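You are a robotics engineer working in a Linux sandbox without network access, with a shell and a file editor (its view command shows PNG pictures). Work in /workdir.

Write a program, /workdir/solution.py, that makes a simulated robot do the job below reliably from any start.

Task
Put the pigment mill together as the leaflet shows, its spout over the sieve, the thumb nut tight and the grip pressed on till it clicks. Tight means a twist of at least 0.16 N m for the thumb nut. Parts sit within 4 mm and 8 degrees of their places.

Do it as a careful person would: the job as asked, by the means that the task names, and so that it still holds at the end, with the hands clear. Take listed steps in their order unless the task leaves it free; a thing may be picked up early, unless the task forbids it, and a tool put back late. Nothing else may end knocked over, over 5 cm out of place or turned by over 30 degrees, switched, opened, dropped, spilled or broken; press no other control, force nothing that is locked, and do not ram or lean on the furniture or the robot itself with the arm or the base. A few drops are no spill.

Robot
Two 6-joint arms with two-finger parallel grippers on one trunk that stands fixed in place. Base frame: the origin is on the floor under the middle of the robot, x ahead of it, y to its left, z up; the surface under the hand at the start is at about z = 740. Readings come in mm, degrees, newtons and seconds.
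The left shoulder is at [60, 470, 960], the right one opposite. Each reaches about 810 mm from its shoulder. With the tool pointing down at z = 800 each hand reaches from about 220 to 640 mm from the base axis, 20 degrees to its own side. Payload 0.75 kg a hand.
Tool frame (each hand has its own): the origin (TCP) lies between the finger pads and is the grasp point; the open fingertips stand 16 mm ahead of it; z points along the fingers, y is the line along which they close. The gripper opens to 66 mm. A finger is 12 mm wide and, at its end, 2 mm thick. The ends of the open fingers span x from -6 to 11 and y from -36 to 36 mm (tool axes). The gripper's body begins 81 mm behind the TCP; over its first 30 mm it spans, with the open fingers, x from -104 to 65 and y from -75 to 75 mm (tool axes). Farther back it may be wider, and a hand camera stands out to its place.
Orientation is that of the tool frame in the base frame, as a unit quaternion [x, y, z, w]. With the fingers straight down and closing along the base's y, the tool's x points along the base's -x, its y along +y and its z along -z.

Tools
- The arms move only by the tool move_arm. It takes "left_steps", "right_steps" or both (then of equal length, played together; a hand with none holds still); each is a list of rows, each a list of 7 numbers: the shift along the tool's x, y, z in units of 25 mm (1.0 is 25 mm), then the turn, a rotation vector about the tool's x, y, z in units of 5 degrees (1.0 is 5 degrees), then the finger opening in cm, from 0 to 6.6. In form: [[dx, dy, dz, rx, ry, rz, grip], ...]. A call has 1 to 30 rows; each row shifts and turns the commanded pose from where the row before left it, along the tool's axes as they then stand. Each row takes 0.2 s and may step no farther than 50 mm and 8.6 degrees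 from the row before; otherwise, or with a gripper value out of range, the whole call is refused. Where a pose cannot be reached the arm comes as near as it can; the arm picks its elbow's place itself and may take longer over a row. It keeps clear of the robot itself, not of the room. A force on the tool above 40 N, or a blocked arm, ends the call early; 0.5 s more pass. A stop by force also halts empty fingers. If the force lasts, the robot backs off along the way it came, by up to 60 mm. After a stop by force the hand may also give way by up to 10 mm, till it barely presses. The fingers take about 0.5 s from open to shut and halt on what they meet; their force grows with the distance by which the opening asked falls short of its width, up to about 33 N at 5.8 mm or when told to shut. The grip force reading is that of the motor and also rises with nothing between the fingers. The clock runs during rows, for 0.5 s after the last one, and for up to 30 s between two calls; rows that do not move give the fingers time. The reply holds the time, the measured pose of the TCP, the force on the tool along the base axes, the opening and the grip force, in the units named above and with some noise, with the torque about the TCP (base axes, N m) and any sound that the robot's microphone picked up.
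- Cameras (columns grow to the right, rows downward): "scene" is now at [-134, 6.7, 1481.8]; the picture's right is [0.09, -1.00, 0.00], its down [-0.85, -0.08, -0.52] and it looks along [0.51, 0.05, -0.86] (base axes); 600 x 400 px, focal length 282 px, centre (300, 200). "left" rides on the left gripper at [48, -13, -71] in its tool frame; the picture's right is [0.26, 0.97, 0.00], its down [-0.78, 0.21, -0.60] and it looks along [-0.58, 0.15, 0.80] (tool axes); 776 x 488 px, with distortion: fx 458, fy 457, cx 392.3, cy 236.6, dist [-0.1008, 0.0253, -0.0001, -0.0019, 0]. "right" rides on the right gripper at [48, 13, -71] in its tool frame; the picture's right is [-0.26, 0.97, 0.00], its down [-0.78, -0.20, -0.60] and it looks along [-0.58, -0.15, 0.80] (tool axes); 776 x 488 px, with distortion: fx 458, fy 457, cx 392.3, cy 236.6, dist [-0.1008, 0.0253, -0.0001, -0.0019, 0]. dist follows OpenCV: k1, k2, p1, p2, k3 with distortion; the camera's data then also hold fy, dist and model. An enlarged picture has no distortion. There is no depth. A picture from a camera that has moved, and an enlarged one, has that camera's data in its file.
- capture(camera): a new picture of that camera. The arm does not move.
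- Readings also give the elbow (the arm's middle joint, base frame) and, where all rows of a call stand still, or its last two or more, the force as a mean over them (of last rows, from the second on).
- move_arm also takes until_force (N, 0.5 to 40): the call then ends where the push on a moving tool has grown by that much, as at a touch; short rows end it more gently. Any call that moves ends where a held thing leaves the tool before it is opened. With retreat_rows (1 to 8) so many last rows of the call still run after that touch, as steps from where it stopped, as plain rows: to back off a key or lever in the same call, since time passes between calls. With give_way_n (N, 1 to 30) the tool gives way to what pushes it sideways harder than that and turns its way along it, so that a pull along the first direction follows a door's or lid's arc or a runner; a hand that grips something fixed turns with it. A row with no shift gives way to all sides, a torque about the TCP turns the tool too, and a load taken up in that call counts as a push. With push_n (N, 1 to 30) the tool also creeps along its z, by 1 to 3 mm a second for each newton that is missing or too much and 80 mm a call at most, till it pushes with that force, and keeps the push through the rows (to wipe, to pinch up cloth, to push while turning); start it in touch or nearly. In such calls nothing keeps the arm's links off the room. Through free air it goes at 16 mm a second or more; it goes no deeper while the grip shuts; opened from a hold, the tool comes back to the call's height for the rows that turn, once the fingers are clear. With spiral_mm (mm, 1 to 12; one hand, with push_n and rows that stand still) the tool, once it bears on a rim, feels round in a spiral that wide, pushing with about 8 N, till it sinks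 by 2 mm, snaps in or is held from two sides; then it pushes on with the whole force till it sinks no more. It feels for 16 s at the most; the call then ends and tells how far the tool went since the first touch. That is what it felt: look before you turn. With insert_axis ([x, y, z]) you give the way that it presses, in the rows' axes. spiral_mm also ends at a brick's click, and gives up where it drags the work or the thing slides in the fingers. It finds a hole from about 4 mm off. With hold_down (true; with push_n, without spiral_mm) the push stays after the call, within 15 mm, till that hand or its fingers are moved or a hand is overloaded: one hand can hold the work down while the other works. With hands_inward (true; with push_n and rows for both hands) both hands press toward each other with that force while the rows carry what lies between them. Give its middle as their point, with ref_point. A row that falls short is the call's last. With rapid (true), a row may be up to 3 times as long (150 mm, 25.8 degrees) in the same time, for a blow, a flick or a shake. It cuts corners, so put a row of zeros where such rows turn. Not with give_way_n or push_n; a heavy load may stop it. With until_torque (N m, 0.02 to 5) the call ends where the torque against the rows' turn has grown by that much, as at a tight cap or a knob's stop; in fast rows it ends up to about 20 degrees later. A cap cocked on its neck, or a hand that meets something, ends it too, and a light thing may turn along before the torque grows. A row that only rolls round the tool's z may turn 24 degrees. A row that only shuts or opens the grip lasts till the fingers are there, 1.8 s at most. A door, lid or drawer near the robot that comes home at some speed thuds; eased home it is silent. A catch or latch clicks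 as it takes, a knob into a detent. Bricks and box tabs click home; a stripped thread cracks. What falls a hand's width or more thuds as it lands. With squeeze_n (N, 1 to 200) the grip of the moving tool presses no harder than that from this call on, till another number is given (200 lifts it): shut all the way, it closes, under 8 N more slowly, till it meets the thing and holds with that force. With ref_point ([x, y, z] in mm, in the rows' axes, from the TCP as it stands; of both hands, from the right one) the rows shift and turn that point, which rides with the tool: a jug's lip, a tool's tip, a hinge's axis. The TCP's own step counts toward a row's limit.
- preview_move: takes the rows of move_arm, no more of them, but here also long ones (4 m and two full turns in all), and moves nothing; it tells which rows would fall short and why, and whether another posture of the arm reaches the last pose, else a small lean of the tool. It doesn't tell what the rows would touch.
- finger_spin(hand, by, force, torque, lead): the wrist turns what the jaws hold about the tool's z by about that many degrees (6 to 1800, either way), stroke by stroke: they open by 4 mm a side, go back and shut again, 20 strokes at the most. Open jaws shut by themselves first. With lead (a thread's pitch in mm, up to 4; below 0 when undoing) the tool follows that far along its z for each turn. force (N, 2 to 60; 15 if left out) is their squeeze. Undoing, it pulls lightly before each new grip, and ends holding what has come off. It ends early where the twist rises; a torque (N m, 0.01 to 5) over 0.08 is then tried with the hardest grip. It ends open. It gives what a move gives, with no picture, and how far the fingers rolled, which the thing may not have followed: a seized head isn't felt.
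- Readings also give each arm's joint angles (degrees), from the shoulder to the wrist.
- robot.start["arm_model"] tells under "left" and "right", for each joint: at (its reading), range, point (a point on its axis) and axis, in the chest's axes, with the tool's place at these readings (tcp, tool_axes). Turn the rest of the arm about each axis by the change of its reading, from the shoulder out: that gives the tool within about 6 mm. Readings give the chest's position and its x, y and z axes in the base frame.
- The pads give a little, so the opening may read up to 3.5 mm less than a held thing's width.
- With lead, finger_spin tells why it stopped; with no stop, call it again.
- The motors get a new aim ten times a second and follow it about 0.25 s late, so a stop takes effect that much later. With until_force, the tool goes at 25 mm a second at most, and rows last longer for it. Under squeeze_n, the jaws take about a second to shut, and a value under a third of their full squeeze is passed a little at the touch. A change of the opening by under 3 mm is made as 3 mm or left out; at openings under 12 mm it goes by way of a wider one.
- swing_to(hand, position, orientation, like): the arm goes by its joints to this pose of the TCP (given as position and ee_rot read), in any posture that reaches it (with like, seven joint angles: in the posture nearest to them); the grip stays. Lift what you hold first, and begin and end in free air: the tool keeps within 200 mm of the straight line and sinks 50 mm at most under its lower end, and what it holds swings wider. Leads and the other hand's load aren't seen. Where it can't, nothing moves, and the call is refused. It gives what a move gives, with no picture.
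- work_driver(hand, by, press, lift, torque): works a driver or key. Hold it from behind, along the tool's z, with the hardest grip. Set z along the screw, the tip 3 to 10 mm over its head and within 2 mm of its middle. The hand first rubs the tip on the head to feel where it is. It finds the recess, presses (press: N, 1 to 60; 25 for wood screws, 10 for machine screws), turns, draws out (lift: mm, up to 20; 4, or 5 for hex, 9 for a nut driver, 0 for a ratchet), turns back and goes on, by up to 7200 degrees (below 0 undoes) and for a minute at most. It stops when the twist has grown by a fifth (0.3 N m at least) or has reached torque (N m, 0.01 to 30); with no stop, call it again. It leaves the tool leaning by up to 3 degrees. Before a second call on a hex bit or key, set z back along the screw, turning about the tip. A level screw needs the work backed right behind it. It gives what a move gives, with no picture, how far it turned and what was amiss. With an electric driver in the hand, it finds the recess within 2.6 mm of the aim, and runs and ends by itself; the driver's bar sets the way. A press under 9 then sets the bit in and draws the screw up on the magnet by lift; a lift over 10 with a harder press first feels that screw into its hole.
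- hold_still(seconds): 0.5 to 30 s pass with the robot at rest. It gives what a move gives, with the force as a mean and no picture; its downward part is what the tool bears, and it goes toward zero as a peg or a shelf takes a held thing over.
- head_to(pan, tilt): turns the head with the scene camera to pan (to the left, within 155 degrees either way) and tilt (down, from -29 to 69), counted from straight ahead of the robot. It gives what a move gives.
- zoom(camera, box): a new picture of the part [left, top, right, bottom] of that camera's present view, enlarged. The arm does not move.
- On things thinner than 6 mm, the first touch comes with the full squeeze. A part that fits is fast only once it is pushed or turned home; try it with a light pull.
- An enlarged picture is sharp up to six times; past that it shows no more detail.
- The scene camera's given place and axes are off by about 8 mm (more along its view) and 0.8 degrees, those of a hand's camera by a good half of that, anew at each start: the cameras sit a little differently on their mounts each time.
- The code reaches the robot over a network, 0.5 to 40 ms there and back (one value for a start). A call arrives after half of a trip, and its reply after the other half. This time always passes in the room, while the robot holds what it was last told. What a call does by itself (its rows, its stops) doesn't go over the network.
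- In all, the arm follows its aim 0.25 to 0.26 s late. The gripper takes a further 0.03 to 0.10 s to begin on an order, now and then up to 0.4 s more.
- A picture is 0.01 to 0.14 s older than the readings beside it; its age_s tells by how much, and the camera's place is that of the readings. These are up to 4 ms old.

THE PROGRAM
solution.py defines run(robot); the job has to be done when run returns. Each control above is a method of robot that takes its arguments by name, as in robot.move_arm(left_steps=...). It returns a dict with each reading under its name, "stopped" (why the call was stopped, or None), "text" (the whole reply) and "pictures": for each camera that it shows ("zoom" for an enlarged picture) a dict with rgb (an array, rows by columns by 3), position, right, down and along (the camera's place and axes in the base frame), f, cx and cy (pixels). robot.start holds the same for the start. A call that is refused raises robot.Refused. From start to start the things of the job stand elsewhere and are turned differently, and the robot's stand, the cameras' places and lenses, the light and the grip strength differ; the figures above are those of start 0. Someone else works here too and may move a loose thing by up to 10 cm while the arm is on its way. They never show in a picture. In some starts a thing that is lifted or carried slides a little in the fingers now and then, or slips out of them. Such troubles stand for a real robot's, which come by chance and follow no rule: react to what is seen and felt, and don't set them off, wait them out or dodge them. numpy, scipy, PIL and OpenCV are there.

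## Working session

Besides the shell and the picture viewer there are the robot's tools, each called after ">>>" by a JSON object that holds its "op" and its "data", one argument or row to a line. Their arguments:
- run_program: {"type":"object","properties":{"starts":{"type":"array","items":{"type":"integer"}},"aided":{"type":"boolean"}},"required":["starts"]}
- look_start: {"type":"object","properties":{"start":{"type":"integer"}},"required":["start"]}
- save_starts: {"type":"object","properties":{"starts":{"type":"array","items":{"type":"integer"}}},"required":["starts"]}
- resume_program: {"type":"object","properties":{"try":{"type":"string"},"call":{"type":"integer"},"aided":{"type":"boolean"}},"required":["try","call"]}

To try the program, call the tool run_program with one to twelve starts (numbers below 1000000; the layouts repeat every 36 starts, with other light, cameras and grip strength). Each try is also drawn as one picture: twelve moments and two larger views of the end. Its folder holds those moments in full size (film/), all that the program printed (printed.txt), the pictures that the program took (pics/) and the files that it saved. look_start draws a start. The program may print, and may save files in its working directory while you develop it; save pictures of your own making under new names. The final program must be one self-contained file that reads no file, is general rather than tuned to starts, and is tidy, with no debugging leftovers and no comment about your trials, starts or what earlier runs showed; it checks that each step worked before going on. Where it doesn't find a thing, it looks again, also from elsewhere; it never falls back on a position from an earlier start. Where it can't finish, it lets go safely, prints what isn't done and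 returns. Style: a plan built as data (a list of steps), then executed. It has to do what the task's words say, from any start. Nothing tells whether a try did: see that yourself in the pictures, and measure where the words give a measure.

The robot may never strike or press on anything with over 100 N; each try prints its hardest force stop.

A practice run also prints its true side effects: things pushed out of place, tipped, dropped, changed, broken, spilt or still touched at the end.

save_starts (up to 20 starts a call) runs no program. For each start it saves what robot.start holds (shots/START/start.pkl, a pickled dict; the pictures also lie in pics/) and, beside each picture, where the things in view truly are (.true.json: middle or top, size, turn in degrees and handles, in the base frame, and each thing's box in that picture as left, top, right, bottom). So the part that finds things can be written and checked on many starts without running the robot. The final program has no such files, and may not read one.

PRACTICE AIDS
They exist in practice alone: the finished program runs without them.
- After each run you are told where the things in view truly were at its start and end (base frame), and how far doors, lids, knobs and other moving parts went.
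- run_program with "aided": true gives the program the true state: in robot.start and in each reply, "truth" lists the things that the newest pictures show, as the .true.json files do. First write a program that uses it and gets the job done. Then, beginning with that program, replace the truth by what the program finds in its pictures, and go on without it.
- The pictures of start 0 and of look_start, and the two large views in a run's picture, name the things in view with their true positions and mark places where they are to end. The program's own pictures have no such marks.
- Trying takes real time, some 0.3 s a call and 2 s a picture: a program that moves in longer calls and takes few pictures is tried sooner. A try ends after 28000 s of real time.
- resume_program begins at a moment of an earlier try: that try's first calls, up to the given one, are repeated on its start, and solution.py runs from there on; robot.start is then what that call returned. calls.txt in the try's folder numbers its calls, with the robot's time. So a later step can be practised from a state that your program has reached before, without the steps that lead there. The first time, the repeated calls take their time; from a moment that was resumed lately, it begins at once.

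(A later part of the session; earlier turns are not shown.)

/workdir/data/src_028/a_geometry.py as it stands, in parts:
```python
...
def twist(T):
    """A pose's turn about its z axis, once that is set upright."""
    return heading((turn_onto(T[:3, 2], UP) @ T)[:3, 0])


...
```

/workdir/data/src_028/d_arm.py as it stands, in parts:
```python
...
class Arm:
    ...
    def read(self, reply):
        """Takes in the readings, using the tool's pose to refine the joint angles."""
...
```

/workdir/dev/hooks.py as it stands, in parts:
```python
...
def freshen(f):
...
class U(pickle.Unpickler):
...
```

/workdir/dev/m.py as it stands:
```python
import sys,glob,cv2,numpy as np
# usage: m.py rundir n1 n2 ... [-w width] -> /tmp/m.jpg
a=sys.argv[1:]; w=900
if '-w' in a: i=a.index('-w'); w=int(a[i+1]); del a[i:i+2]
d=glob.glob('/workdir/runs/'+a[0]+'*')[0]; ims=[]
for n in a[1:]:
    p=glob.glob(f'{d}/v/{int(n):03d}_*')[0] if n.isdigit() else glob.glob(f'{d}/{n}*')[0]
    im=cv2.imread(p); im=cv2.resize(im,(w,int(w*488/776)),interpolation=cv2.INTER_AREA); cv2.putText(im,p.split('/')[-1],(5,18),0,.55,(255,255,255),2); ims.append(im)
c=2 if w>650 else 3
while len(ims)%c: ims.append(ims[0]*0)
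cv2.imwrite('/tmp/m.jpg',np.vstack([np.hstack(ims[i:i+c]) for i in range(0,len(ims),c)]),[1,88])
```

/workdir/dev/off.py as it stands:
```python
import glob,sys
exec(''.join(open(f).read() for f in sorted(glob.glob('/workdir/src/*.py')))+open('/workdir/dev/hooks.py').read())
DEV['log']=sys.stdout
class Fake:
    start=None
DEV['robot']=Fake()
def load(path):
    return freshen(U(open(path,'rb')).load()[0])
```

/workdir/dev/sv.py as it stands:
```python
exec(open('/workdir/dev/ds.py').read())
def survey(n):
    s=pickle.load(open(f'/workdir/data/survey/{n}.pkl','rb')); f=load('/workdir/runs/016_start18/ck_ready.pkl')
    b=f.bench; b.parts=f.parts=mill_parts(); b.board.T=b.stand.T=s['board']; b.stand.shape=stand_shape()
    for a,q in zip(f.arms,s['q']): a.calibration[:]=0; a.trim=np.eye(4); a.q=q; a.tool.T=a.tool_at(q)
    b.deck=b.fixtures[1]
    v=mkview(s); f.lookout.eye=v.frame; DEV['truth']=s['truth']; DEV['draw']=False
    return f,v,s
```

```bash
cd /workdir && for s in 73; do a=$(grep -n "route crank" runs/028_start$s/log.txt | sed -n 2p | cut -d: -f1); b=$(grep -n "SEATED crank" runs/028_start$s/log.txt | head -1 | cut -d: -f1); sed -n "${a},${b}p" runs/028_start$s/log.txt | grep -v "settle\|slid \[\|#.*measure\|spot\|  true" | cut -c1-200; done
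```

```text
[345 492s 707] route crank 7.08 [(7.08, 'left')] [[425.0, 98.0, 752.0], [571.0, 45.0, 883.0]]
[345 492s 707]  grasp left z [-0.35 -0.61 -0.71] -> [ 0.02 -0.71 -0.71] q [30.24 52.69 75.89 49.29 64.28 63.2 ] [ 29.78  58.1   37.5   40.02  64.98 111.31] skew 0.0
[354 510s 723] width 37.5
[356 513s 726] #126 hand crank 0.69 [ 0.59  0.04 -1.75 -0.48 -0.18 -0.32]
[357 519s 733] watch 3.57 hidden 0.0 sight [ 0.11  0.97 -0.24] dist 260.0
[361 524s 740] #127 hand crank 0.64 [-0.13  0.15  0.39  0.15  0.24  0.32]
[361 524s 741]  align [ 0.84  3.92 -8.16 -0.2   0.89  1.39] surprise [-0.02 -3.39 -0.14  0.2  -0.5  -0.36] true [-12.  -1. 203.] yaw 1 tilt 1 | mine [-11.89  -0.86 203.14] yaw 0.6 tilt 0.7
[365 527s 746]  align [ 1.62  0.32  0.93 -0.4  -0.33 -0.5 ] surprise [0.05 0.28 0.23 0.15 0.41 0.04] true [-16.  -2. 194.] yaw 2 tilt 1 | mine [-15.5   -1.65 194.11] yaw 1.9 tilt 0.7
[369 530s 750] #134 hand crank 0.63 [ 0.03 -0.13  0.1   0.31  0.39  0.08]
[369 530s 752]  align [ 2.17  0.2  -0.7  -0.08 -0.13 -0.17] surprise [-0.28 -0.12 -0.45  0.17 -0.37 -0.05] true [-16.  -2. 164.] yaw 2 tilt 0 | mine [-15.83  -2.11 164.5 ] yaw 1.5 tilt 0.2
[372 535s 757]   lower 5.3 [-0.99  0.36 -0.68  0.02  0.3  -0.02]
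[373 536s 758]   lower -2.5 [-0.15 -0.05  2.67 -0.35  0.26  0.32]
[376 536s 762] #138 hand crank 0.73 [-8.85  3.03  8.46 -2.32 -6.86 -1.45]
[376 536s 765] height 0.17134917630892232 (np.float64(10.455224862456898), np.float64(9.399572599146275))
[380 541s 776] #142 hand crank 0.62 [ 7.62 -2.98 -6.68  4.49  7.38  3.19]
[380 541s 780]  align [ 0.14 -0.45  1.95 -0.1  -0.54 -0.11] surprise [ 2.95 -0.39 10.06 -6.53 -6.17  0.56] true [-17.   0. 162.] yaw 2 tilt 0 | mine [-16.38  -0.25 162.17] yaw 2.0 tilt 0.6
[381 545s 784]   lower 5.3 [-0.03  0.88 -0.25 -0.11  0.02  0.26]
[382 546s 785]   lower 0.6 [ 0.84 -0.47  0.97 -0.02 -0.32  0.07]
[383 547s 788]   lower -2.5 [ 0.83 -1.03  2.8  -0.42 -0.15  0.26]
[386 547s 795] #146 hand crank 0.72 [-8.68  3.14  8.39 -2.47 -6.74 -1.37]
[386 547s 797] height 0.3044117495832097 (np.float64(10.14909002729379), np.float64(8.76211698618989))
[390 553s 811] #150 hand crank 0.62 [ 8.37 -1.51 -6.38  3.05  7.66  3.94]
[390 553s 813]  align [-0.08  0.47  2.4   0.59 -0.12 -0.23] surprise [ 1.55 -0.82 10.64 -7.09 -5.67 -0.95] true [-16.   0. 161.] yaw 2 tilt 1 | mine [-15.8   -0.07 161.2 ] yaw 2.3 tilt 0.6
[391 557s 817]   lower 5.3 [ 1.12 -0.15  5.16 -0.48 -0.27  0.23]
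[392 562s 826]   stirred [-0.18  0.86 -3.49  0.17  0.18  0.16]
[393 563s 828]   lower -2.5 [ 0.87 -0.24  2.53 -0.85  0.09  0.51]
[396 563s 834] #154 hand crank 0.63 [-4.48  3.22 13.   -2.47 -7.   -1.48]
[396 563s 836] height 0.03236536508654808 (np.float64(12.823047231429642), np.float64(6.71951248826468))
[400 568s 850] #158 hand crank 0.64 [  4.08  -2.59 -11.15   2.29   6.23   1.83]
[400 568s 854]  align [-0.25  1.06  3.6   0.1  -0.44 -0.8 ] surprise [ 2.35  5.69 10.9  -5.7  -3.43  0.3 ] true [-16.   1. 160.] yaw 3 tilt 0 | mine [-14.97   0.02 160.51] yaw 2.8 tilt 0.4
[405 573s 862]  align [-1.19  0.4  -1.37  0.14  0.43  0.22] surprise [-0.23 -0.19 -0.16 -0.08  0.   -0.12] true [-17.   1. 165.] yaw 2 tilt 1 | mine [-15.69   0.91 165.45] yaw 1.9 tilt 0.5
[407 576s 865]   lower 5.3 [-0.76  0.63 -2.67 -0.01  0.2   0.01]
[408 577s 868]   lower -2.5 [ 0.23  0.46  2.6  -0.03  0.08  0.26]
[411 577s 872] #165 hand crank 0.72 [-9.29  2.99  8.53 -2.46 -7.88 -1.6 ]
[411 577s 875] height 0.10317556379834514 (np.float64(12.022057071566094), np.float64(8.51426063658423))
[412 582s 884] TROUBLE place (<<run_path>.Fitter object at 0x7f2dc17ba120>, 'crank') the crank does not go on 
[417 590s 893] #169 hand crank 0.65 [ 8.66 -2.82 -7.68  2.55  8.27  1.54]
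[423 612s 919] #170 hand crank 0.56 [-0.56  0.48  1.49 -1.1   2.46 -3.08]
[430 630s 934] CHECKPOINT trouble430 430
[438 630s 937] route crank 5.01 [(5.01, 'left')] [[515.0, 177.0, 752.0], [572.0, 45.0, 883.0]]
[438 630s 937]  grasp left z [ 0.71 -0.   -0.71] -> [ 0.04 -0.7  -0.71] q [ 44.91  42.24  99.3  -87.96  29.52 -57.8 ] [ 30.04  56.99  39.53  39.62  63.14 111.91] skew 0.0
[445 644s 949] width 37.5
[447 646s 954] #174 hand crank 0.69 [ 0.07  0.01 -0.18 -0.21 -0.1  -0.25]
[450 663s 971] watch 3.65 hidden 0.0 sight [ 0.11  0.97 -0.24] dist 260.0
[454 668s 978] #175 hand crank 0.66 [-0.03  0.03  0.08  0.17  0.15  0.18]
[454 668s 979]  align [ 0.13  4.36 -7.44 -0.7   1.    0.72] surprise [-0.31 -3.38  0.26  0.49 -0.54 -0.27] true [-12.   0. 202.] yaw 2 tilt 2 | mine [-12.05  -0.5  202.68] yaw 2.0 tilt 1.1
[458 671s 985]  align [-1.06 -1.73  1.2  -0.07 -0.2  -0.12] surprise [ 0.07 -0.13  0.11 -0.05  0.26  0.01] true [-19.   1. 193.] yaw 3 tilt 1 | mine [-18.25   0.81 193.91] yaw 2.8 tilt 0.3
[462 674s 990] #182 hand crank 0.62 [-0.34 -0.05  0.26  0.21 -0.3   0.16]
[462 674s 991]  align [ 0.88 -1.74  1.43 -0.19  0.29 -0.58] surprise [ 0.09 -0.16 -0.5   0.47 -0.61  0.04] true [-19.  -1. 162.] yaw 3 tilt 1 | mine [-17.89  -1.41 162.75] yaw 3.1 tilt 0.6
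[465 680s 997]   lower 5.3 [ 0.77  0.67 -0.88  0.13 -0.03  0.14]
[466 681s 1000]   lower -2.5 [ 0.47  0.54  2.59 -0.19  0.3   0.36]
[469 681s 1004] #186 hand crank 0.65 [ 0.09 -0.31 -0.75  0.45  1.26 -0.22]
[469 681s 1006] height 0.08649462491030135 (np.float64(0.2918914006663464), np.float64(0.5436404668708341))
[469 681s 1006] square -3.0610504988928913
[473 685s 1017] square -0.11445401399865732
[478 690s 1025] SEATED crank [ 0.65 -0.35  0.03  0.17  0.09  0.13] true [-17.   1. 149.] yaw 0 tilt 0 | mine [-16.02   0.64 149.18] yaw 0.1 tilt 0.2
```

```bash
cd /workdir && python3 dev/m.py 028_start85 172 173 174 182 -w 640 && cp /tmp/m.jpg /tmp/a.jpg && python3 dev/m.py 028_start73 134 138 142 -w 640 && python3 -c "
import cv2,numpy as np
cv2.imwrite('/tmp/m.jpg',np.vstack([cv2.imread('/tmp/a.jpg'),cv2.imread('/tmp/m.jpg')]))"; cat dev/mc.py; cat dev/mos.py; cat dev/det.py
```

```text
exec(open('/workdir/dev/off.py').read())
import io
DEV['log']=io.StringIO()
f=load('runs/023_start40/ck_3.pkl'); b=f.bench
for a in f.arms: a.calibration[:]=0; a.trim=np.eye(4); a.q=PARKED.copy(); a.tool.T=a.tool_at(a.q)
rng=np.random.default_rng(int(sys.argv[1])); N=int(sys.argv[2]); mode=sys.argv[3]; names=[n for n in f.parts if len(sys.argv)<5 or any(a in n for a in sys.argv[4:])]
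ST=[(474,-200),(474,-50),(474,0),(474,50),(474,150),(524,-50),(524,0),(524,50),(574,0),(574,50),(524,100),(574,-50),(474,-100),(474,100)]
if mode=='far': ST=[(574,y) for y in range(-200,151,50)]; mode='up'
def drop(p,x,y,R):
    p.parent=None; p.T=pose((x,y,900))@R@pose(-p.middle)
    pts=apply(inv(b.board.world),apply(p.T,p.shape.skin)); g=ground(pts)
    p.T=lifted(p.T,-(pts[:,2]-g).min()); return np.ptp(g)
order=list(f.parts)
for n in names:
    bad=0; costs=[]; t0=time.time(); legs=0
    for _ in range(N):
        sx,sy=ST[rng.integers(len(ST))]; b.board.T=b.stand.T=shift(sx,sy+40,752)@rz(-90)
        for k,m in enumerate(order):
            q=f.parts[m]; q.found=q.seated=k<order.index(n)
            if q.seated: q.parent=None; q.T=b.stand.T@q.seat; b.set_seated(q)
        p=f.parts[n]; p.found=True; p.on_mill=False
        while True:
            left=n in('pan','bed stone','runner stone','collar')
            x=sx+(rng.uniform(30,130) if n=='pan' else rng.uniform(-140,160) if left else rng.uniform(-230,175)); y=sy+(rng.uniform(140,420) if left else rng.uniform(-470,50))
            R=rz(rng.uniform(0,360))
            if n=='crank': x,y,R=sx+65,sy-270,rz(-90)
            if mode=='side' or (n=='grip' and mode=='up'): R=R@rx(85 if n=='grip' else 90)@rz(rng.uniform(0,360))
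            if mode=='down': R=R@rx(180)
            e=drop(p,x,y,R)
            if n=='crank' or (e==0 and x<715 and x>240 and min(norm(np.array([x-60,y-s])) for s in(-470,470))<655 and clearance(apply(p.T,p.shape.skin)[None],np.zeros(len(p.shape.skin)),[t for t in b.obstacles(p)[2:] if t is not b.board])[0]>8): break
        try:
            mv=b.next_move(p,-FIRST_STROKE if n=='thumb nut' else 0)
            if mv is None: t1=time.time(); sh=b.best_shove(p); print('  shove',n,(sx,sy),p.centre,p.T[:3,2],sh[0].name,sh[1][:3,2],sh[2],round(time.time()-t1))
            else: legs+=not mv.last; costs.append(float(DEV['log'].getvalue().split('route '+n)[-1].split()[0]))
        except Trouble: bad+=1; print('  fail',n,(sx,sy),p.centre,p.T[:3,2])
    print(n,'bad',bad,'of',N,'2legs',legs,'cost',np.percentile(costs or [0],[50,90,100]).round(1),'t',round((time.time()-t0)/N,1),flush=True)
exec(open('/workdir/dev/ds.py').read())
import json
def picture(path):
    j=json.load(open(path[:-4]+'.json')); j=j.get('camera',j) if isinstance(j.get('camera'),dict) else j
    j['rgb']=cv2.imread(path)[...,::-1]; return j
def mosaic(f,paths,cols):
    t=[picture(p) for p in paths]; p=dict(t[0]); p['rgb']=np.vstack([np.hstack([x['rgb'] for x in t[i:i+cols]]) for i in range(0,len(t),cols)]); return View(p,f.lookout.eye)
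exec(open('/workdir/dev/sv.py').read())
GT,_=pickle.load(open('/workdir/data/survey/gt.pkl','rb'))
ORDER=['pan','crank','runner stone','cup','bed stone','sieve','collar','grip','thumb nut']
ims=[]; DEV['log']=open('/dev/null','w'); DEV['all']=False
for n in map(int,sys.argv[2:]):
    f,v,s=survey(n); t0=time.time(); S=Search(f.bench,v); out=[]
    tr=s['truth']; st=tr['mill stand']; move=f.bench.stand.T@inv(pose(st['centre'])@rz(st['yaw'])@shift(-40,0,-83))
    for k in sorted(ORDER,key=lambda k:-f.parts[k].radius):
        p=f.parts[k]; DEV['res']=[]; S.find(p,False); sc=DEV['score']
        t=tr[TRUE[k]]; c=p.shape.corners; d=apply(p.T,(c.min(0)+c.max(0))/2)-apply(move,t['centre'])
        best=max(DEV['res'],key=lambda r:r[0],default=(0,0))
        other=max([r[0] for r in DEV['res'] if norm(r[2][:3,3]-p.T[:3,3])>60],default=0)
        alt=max([r[0] for r in DEV['res'] if norm(r[2][:3,3]-p.T[:3,3])<=60 and angle_between(r[2][:3,2],p.T[:3,2])>20],default=0)
        dy=wrap(twist(inv(move)@p.T)-t['yaw'],p.symmetry) if p.symmetry else 0
        bad=norm(d)>4 or abs(lean(p.T)-t['tilt'])>6 or abs(dy)>6 or sc<.5 or other>sc-.2
        if bad: print(n,k,f'{sc:.2f}',best[1],f'other {other:.2f} alt {alt:.2f}',d,f"tilt {lean(p.T):.0f}/{t['tilt']} dyaw {dy:.0f}"); ims.append(crop(v,p,W=300,H=240)); o=max([r for r in DEV['res'] if norm(r[2][:3,3]-p.T[:3,3])>60],key=lambda r:r[0],default=(0,0,p.T)); ims.append(crop(v,Frame(o[2],shape=p.shape),W=300,H=240)); print('    other',o[1],o[2][:3,3],lean(o[2]).round())
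        p.found=False; T=p.T; bl=S.blobs(p,12); rank=np.argmin(norm(bl-apply(GT[n][k],p.middle),axis=1)); p.found=sc>.5; out.append(f'{sc:.2f}/{other:.2f}/{alt:.2f}#{rank}')
    print(n,f'{time.time()-t0:.0f}s',*out,flush=True)
if ims: sheet(ims,6,f'/tmp/m{sys.argv[1]}.jpg')
```

View /tmp/m.jpg

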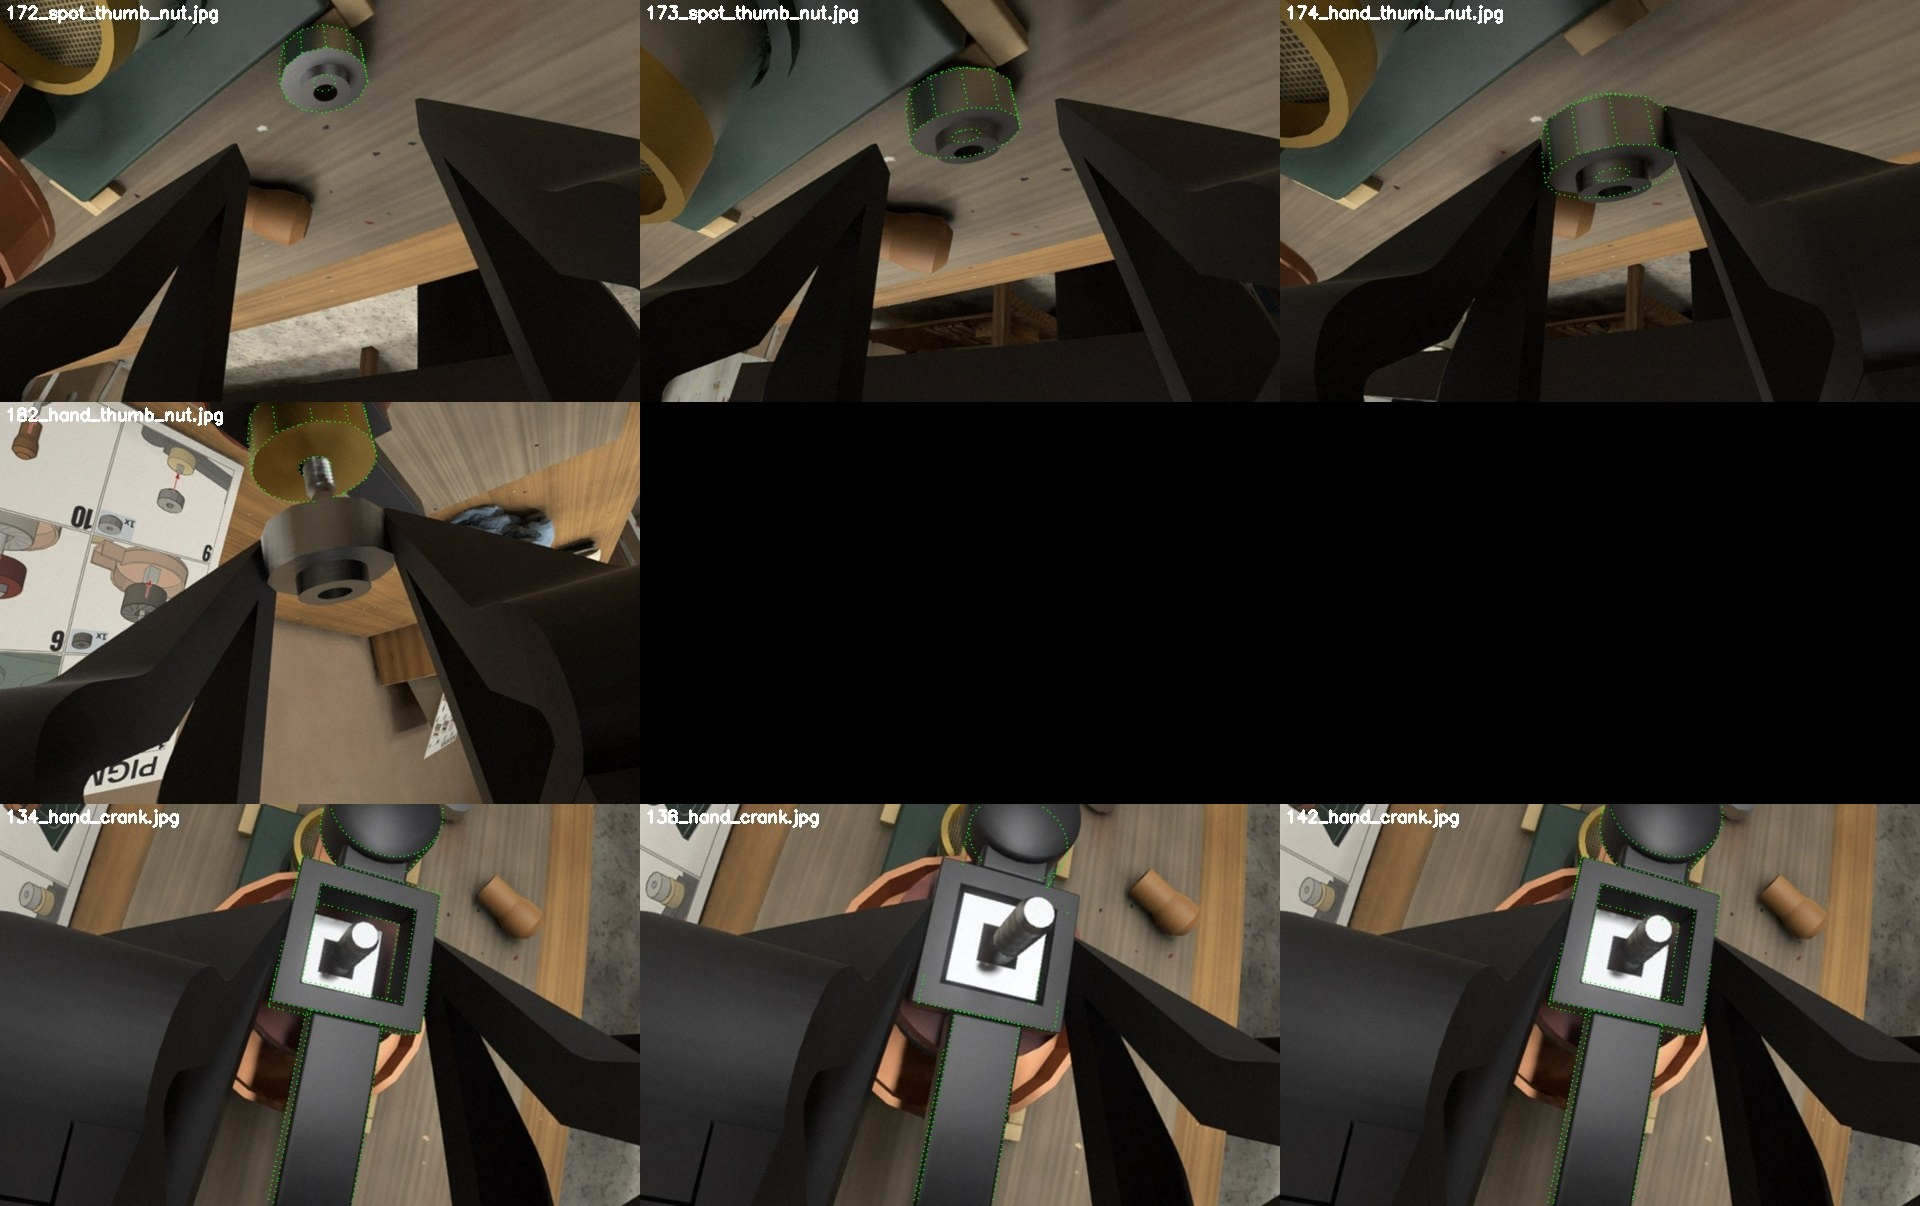

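```bash
cd /workdir && python3 - <<'E'
exec(open('/workdir/dev/off.py').read())
np.set_printoptions(precision=1)
for r in sorted(glob.glob('runs/028*')):
    if not os.path.exists(r+'/ck_14.pkl'): continue
    out=[]
    for k in (10,11,12,13):
        f,_,T=U(open(r+f'/ck_{k}.pkl','rb')).load(); f=freshen(f)
        s=T['mill stand']; t=T['crank arm']; p=f.parts['crank']
        out.append(f"{k}: {t['yaw']}/{twist(p.T):.1f}")
    t=T['wooden grip']; print(r[5:],*out,np.array(t['centre'])-s['centre']-(0,118.6,85),s['centre'])
E
grep -h "square\|SEATED crank\|SEATED grip\|push\| stroke" runs/028_start76/log.txt | tail -22 | cut -c1-200; grep -h "TROUBLE\|height\|hand crank" runs/028_start77/log.txt | cut -c1-150 | sed -n 6,22p
```

```text
028_start52 10: -90.0/0.2 11: -89.0/0.6 12: -90.0/-0.2 13: -90.0/0.0 [ 1.  -0.6  0. ] [475.0, 49.0, 835.0]
028_start73 10: -90.0/0.1 11: -90.0/0.4 12: -90.0/0.1 13: -90.0/0.4 [ 2.  -0.6  0. ] [574.0, 1.0, 835.0]
028_start74 10: -90.0/0.1 11: -90.0/-0.1 12: -90.0/-0.3 13: -90.0/-0.0 [1.  0.4 0. ] [525.0, 0.0, 835.0]
028_start75 10: -90.0/-0.3 11: -90.0/-0.3 12: -90.0/-0.5 13: -90.0/-0.5 [0.  0.4 0. ] [475.0, 150.0, 835.0]
028_start76 10: -89.0/1.5 11: -89.0/1.5 12: -88.0/2.0 13: -88.0/2.1 [-3.  -1.6  0. ] [475.0, -1.0, 835.0]
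028_start77 10: -90.0/0.2 11: -90.0/0.6 12: -90.0/0.1 13: -90.0/0.8 [1.  0.4 0. ] [575.0, 49.0, 835.0]
028_start78 10: -88.0/0.7 11: -88.0/1.1 12: -88.0/1.0 13: -89.0/1.0 [-2.  -0.6  0. ] [523.0, 51.0, 835.0]
028_start80 10: -90.0/0.0 11: -90.0/0.3 12: -90.0/0.3 13: -90.0/-0.2 [ 1.  -0.6  0. ] [474.0, -199.0, 835.0]
028_start84 10: -89.0/0.9 11: -89.0/0.3 12: -89.0/0.5 13: -89.0/0.7 [-1.  -1.6  0. ] [475.0, 0.0, 835.0]
[628 772s 1270]  stroke [-0.13, -0.22, 0.11] [-0.28  0.27 -0.34 -0.04 -0.   -0.01]
[632 781s 1284]  stroke [-0.09, -0.32, 0.08] [ 0.65  1.8  -0.23  0.36  0.11 -0.06]
[640 793s 1304]  stroke [-0.02, -0.41, 0.11] [ 0.27  0.91 -1.21  0.4  -0.22 -0.03]
[644 804s 1322]  stroke [-0.05, -0.24, 0.08] [ 0.11  0.46  0.62 -0.1  -0.18  0.13]
[648 815s 1338]  stroke [0.15, -0.25, 0.06] [ 0.43  0.18  0.55  0.01 -0.28  0.22]
[652 825s 1353]  stroke [-0.1, -0.34, 0.14] [ 0.47 -0.08  0.12  0.07 -0.21  0.23]
[660 836s 1369]  stroke [0.02, -0.21, 0.08] [ 0.81  1.6   0.29 -0.05 -0.16  0.44]
[664 846s 1384]  stroke [0.04, -0.31, 0.06] [ 0.31  0.21  0.94 -0.01 -0.21  0.03]
[668 856s 1400]  stroke [-0.03, -0.26, 0.07] [ 0.3   0.24  0.6  -0.19 -0.01  0.09]
[672 865s 1415]  stroke [-0.05, -0.29, 0.13] [ 0.83  1.68 -0.68  0.37 -0.2   0.21]
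[680 878s 1435]  stroke [-0.07, -0.4, 0.13] [ 0.31  1.28  0.14  0.18 -0.05 -0.05]
[684 888s 1453]  stroke [-0.07, -0.3, 0.12] [ 0.41  0.88 -0.68  0.31 -0.04  0.18]
[688 898s 1469]  stroke [0.2, -0.33, 0.09] [-0.02  0.37  0.36 -0.01 -0.28  0.1 ]
[692 910s 1490]  stroke [-0.06, -0.29, 0.1] [ 0.24  0.58  0.06  0.17 -0.17  0.22]
[701 928s 1527]  stroke [0.15, -0.31, 0.12] [0.44 1.12 0.48 0.38 0.22 0.09]
[710 948s 1571]  stroke [0.15, -0.25, 0.39] [-0.13 -0.82 -1.21  0.43  0.46  0.26]
[718 957s 1584]  stroke [-0.01, 0.0, -0.28] [ -5.38  -5.81   4.38   0.26   0.2  127.74]
[727 964s 1597]  stroke [-0.08, -0.09, -0.22] [ -6.63  -5.7    2.27  -0.12   0.14 128.47]
[780 1026s 1684] push 6 [-0.1, -2.1, 10.9] [-0.01  0.03 -0.28  0.12 -0.32 -0.05] False
[781 1027s 1687] push 9 [-0.7, 0.5, 9.5] [ 0.11 -0.06 -0.41  0.43 -0.11  0.11] False
[782 1028s 1690] push 12 [5.1, -6.7, 9.9] [-0.28  0.28 -1.13  0.06  0.   -0.03] True
[790 1034s 1702] SEATED grip [-3.1  -1.3   0.23 -0.21 -0.29 -0.  ] true [-77.  -3. 168.] yaw 120 tilt 0 | mine [-77.4   -3.23 168.33] yaw -148.3 tilt 0.4
[362 515s 733] #129 hand crank 0.68 [-1.32  0.38  0.19 -2.83  0.21  0.61]
[364 520s 739] #130 hand crank 0.64 [-0.07 -0.08  0.04  0.18 -0.14  0.02]
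[379 550s 770] #133 hand crank 0.66 [ 0.11 -0.28 -1.59  1.09 -0.82  1.41]
[386 572s 796] #134 hand crank 0.64 [-0.15  0.12  0.3   0.2   0.19  0.26]
[394 578s 808] #141 hand crank 0.62 [-0.02  0.19  0.44  0.26  1.05  0.42]
[401 584s 821] #145 hand crank 0.69 [-8.77  2.1   7.6  -1.85 -6.96 -1.89]
[401 584s 824] height -0.16793358323889152 (np.float64(7.6542320629303795), np.float64(10.012995526231952))
[405 589s 838] #149 hand crank 0.61 [ 6.59 -1.2  -3.46  3.66  7.44  4.7 ]
[410 595s 849] #153 hand crank 0.7 [-10.1    2.44   8.52  -1.89  -8.27  -1.38]
[410 595s 851] height -0.2307008767328398 (np.float64(9.740761142764967), np.float64(9.47823215132132))
[414 600s 866] #157 hand crank 0.62 [ 7.71 -1.2  -5.29  2.15  9.24  1.97]
[420 609s 889] #161 hand crank 0.71 [-9.5   2.35  7.98 -1.78 -7.92 -1.23]
[420 609s 891] height 0.12773527264266704 (np.float64(9.862410809501513), np.float64(7.886224042890914))
[424 614s 905] #165 hand crank 0.63 [ 7.45 -2.12 -5.78  1.89  7.34  1.19]
[430 624s 927] #169 hand crank 0.72 [-8.6   2.15  7.41 -1.64 -6.86 -1.34]
[430 624s 929] height -0.13075863559402023 (np.float64(7.736563681162488), np.float64(7.8554317902209885))
[431 629s 939] TROUBLE place (<<run_path>.Fitter object at 0x7f048b7b6120>, 'crank') the crank does not go on 
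```

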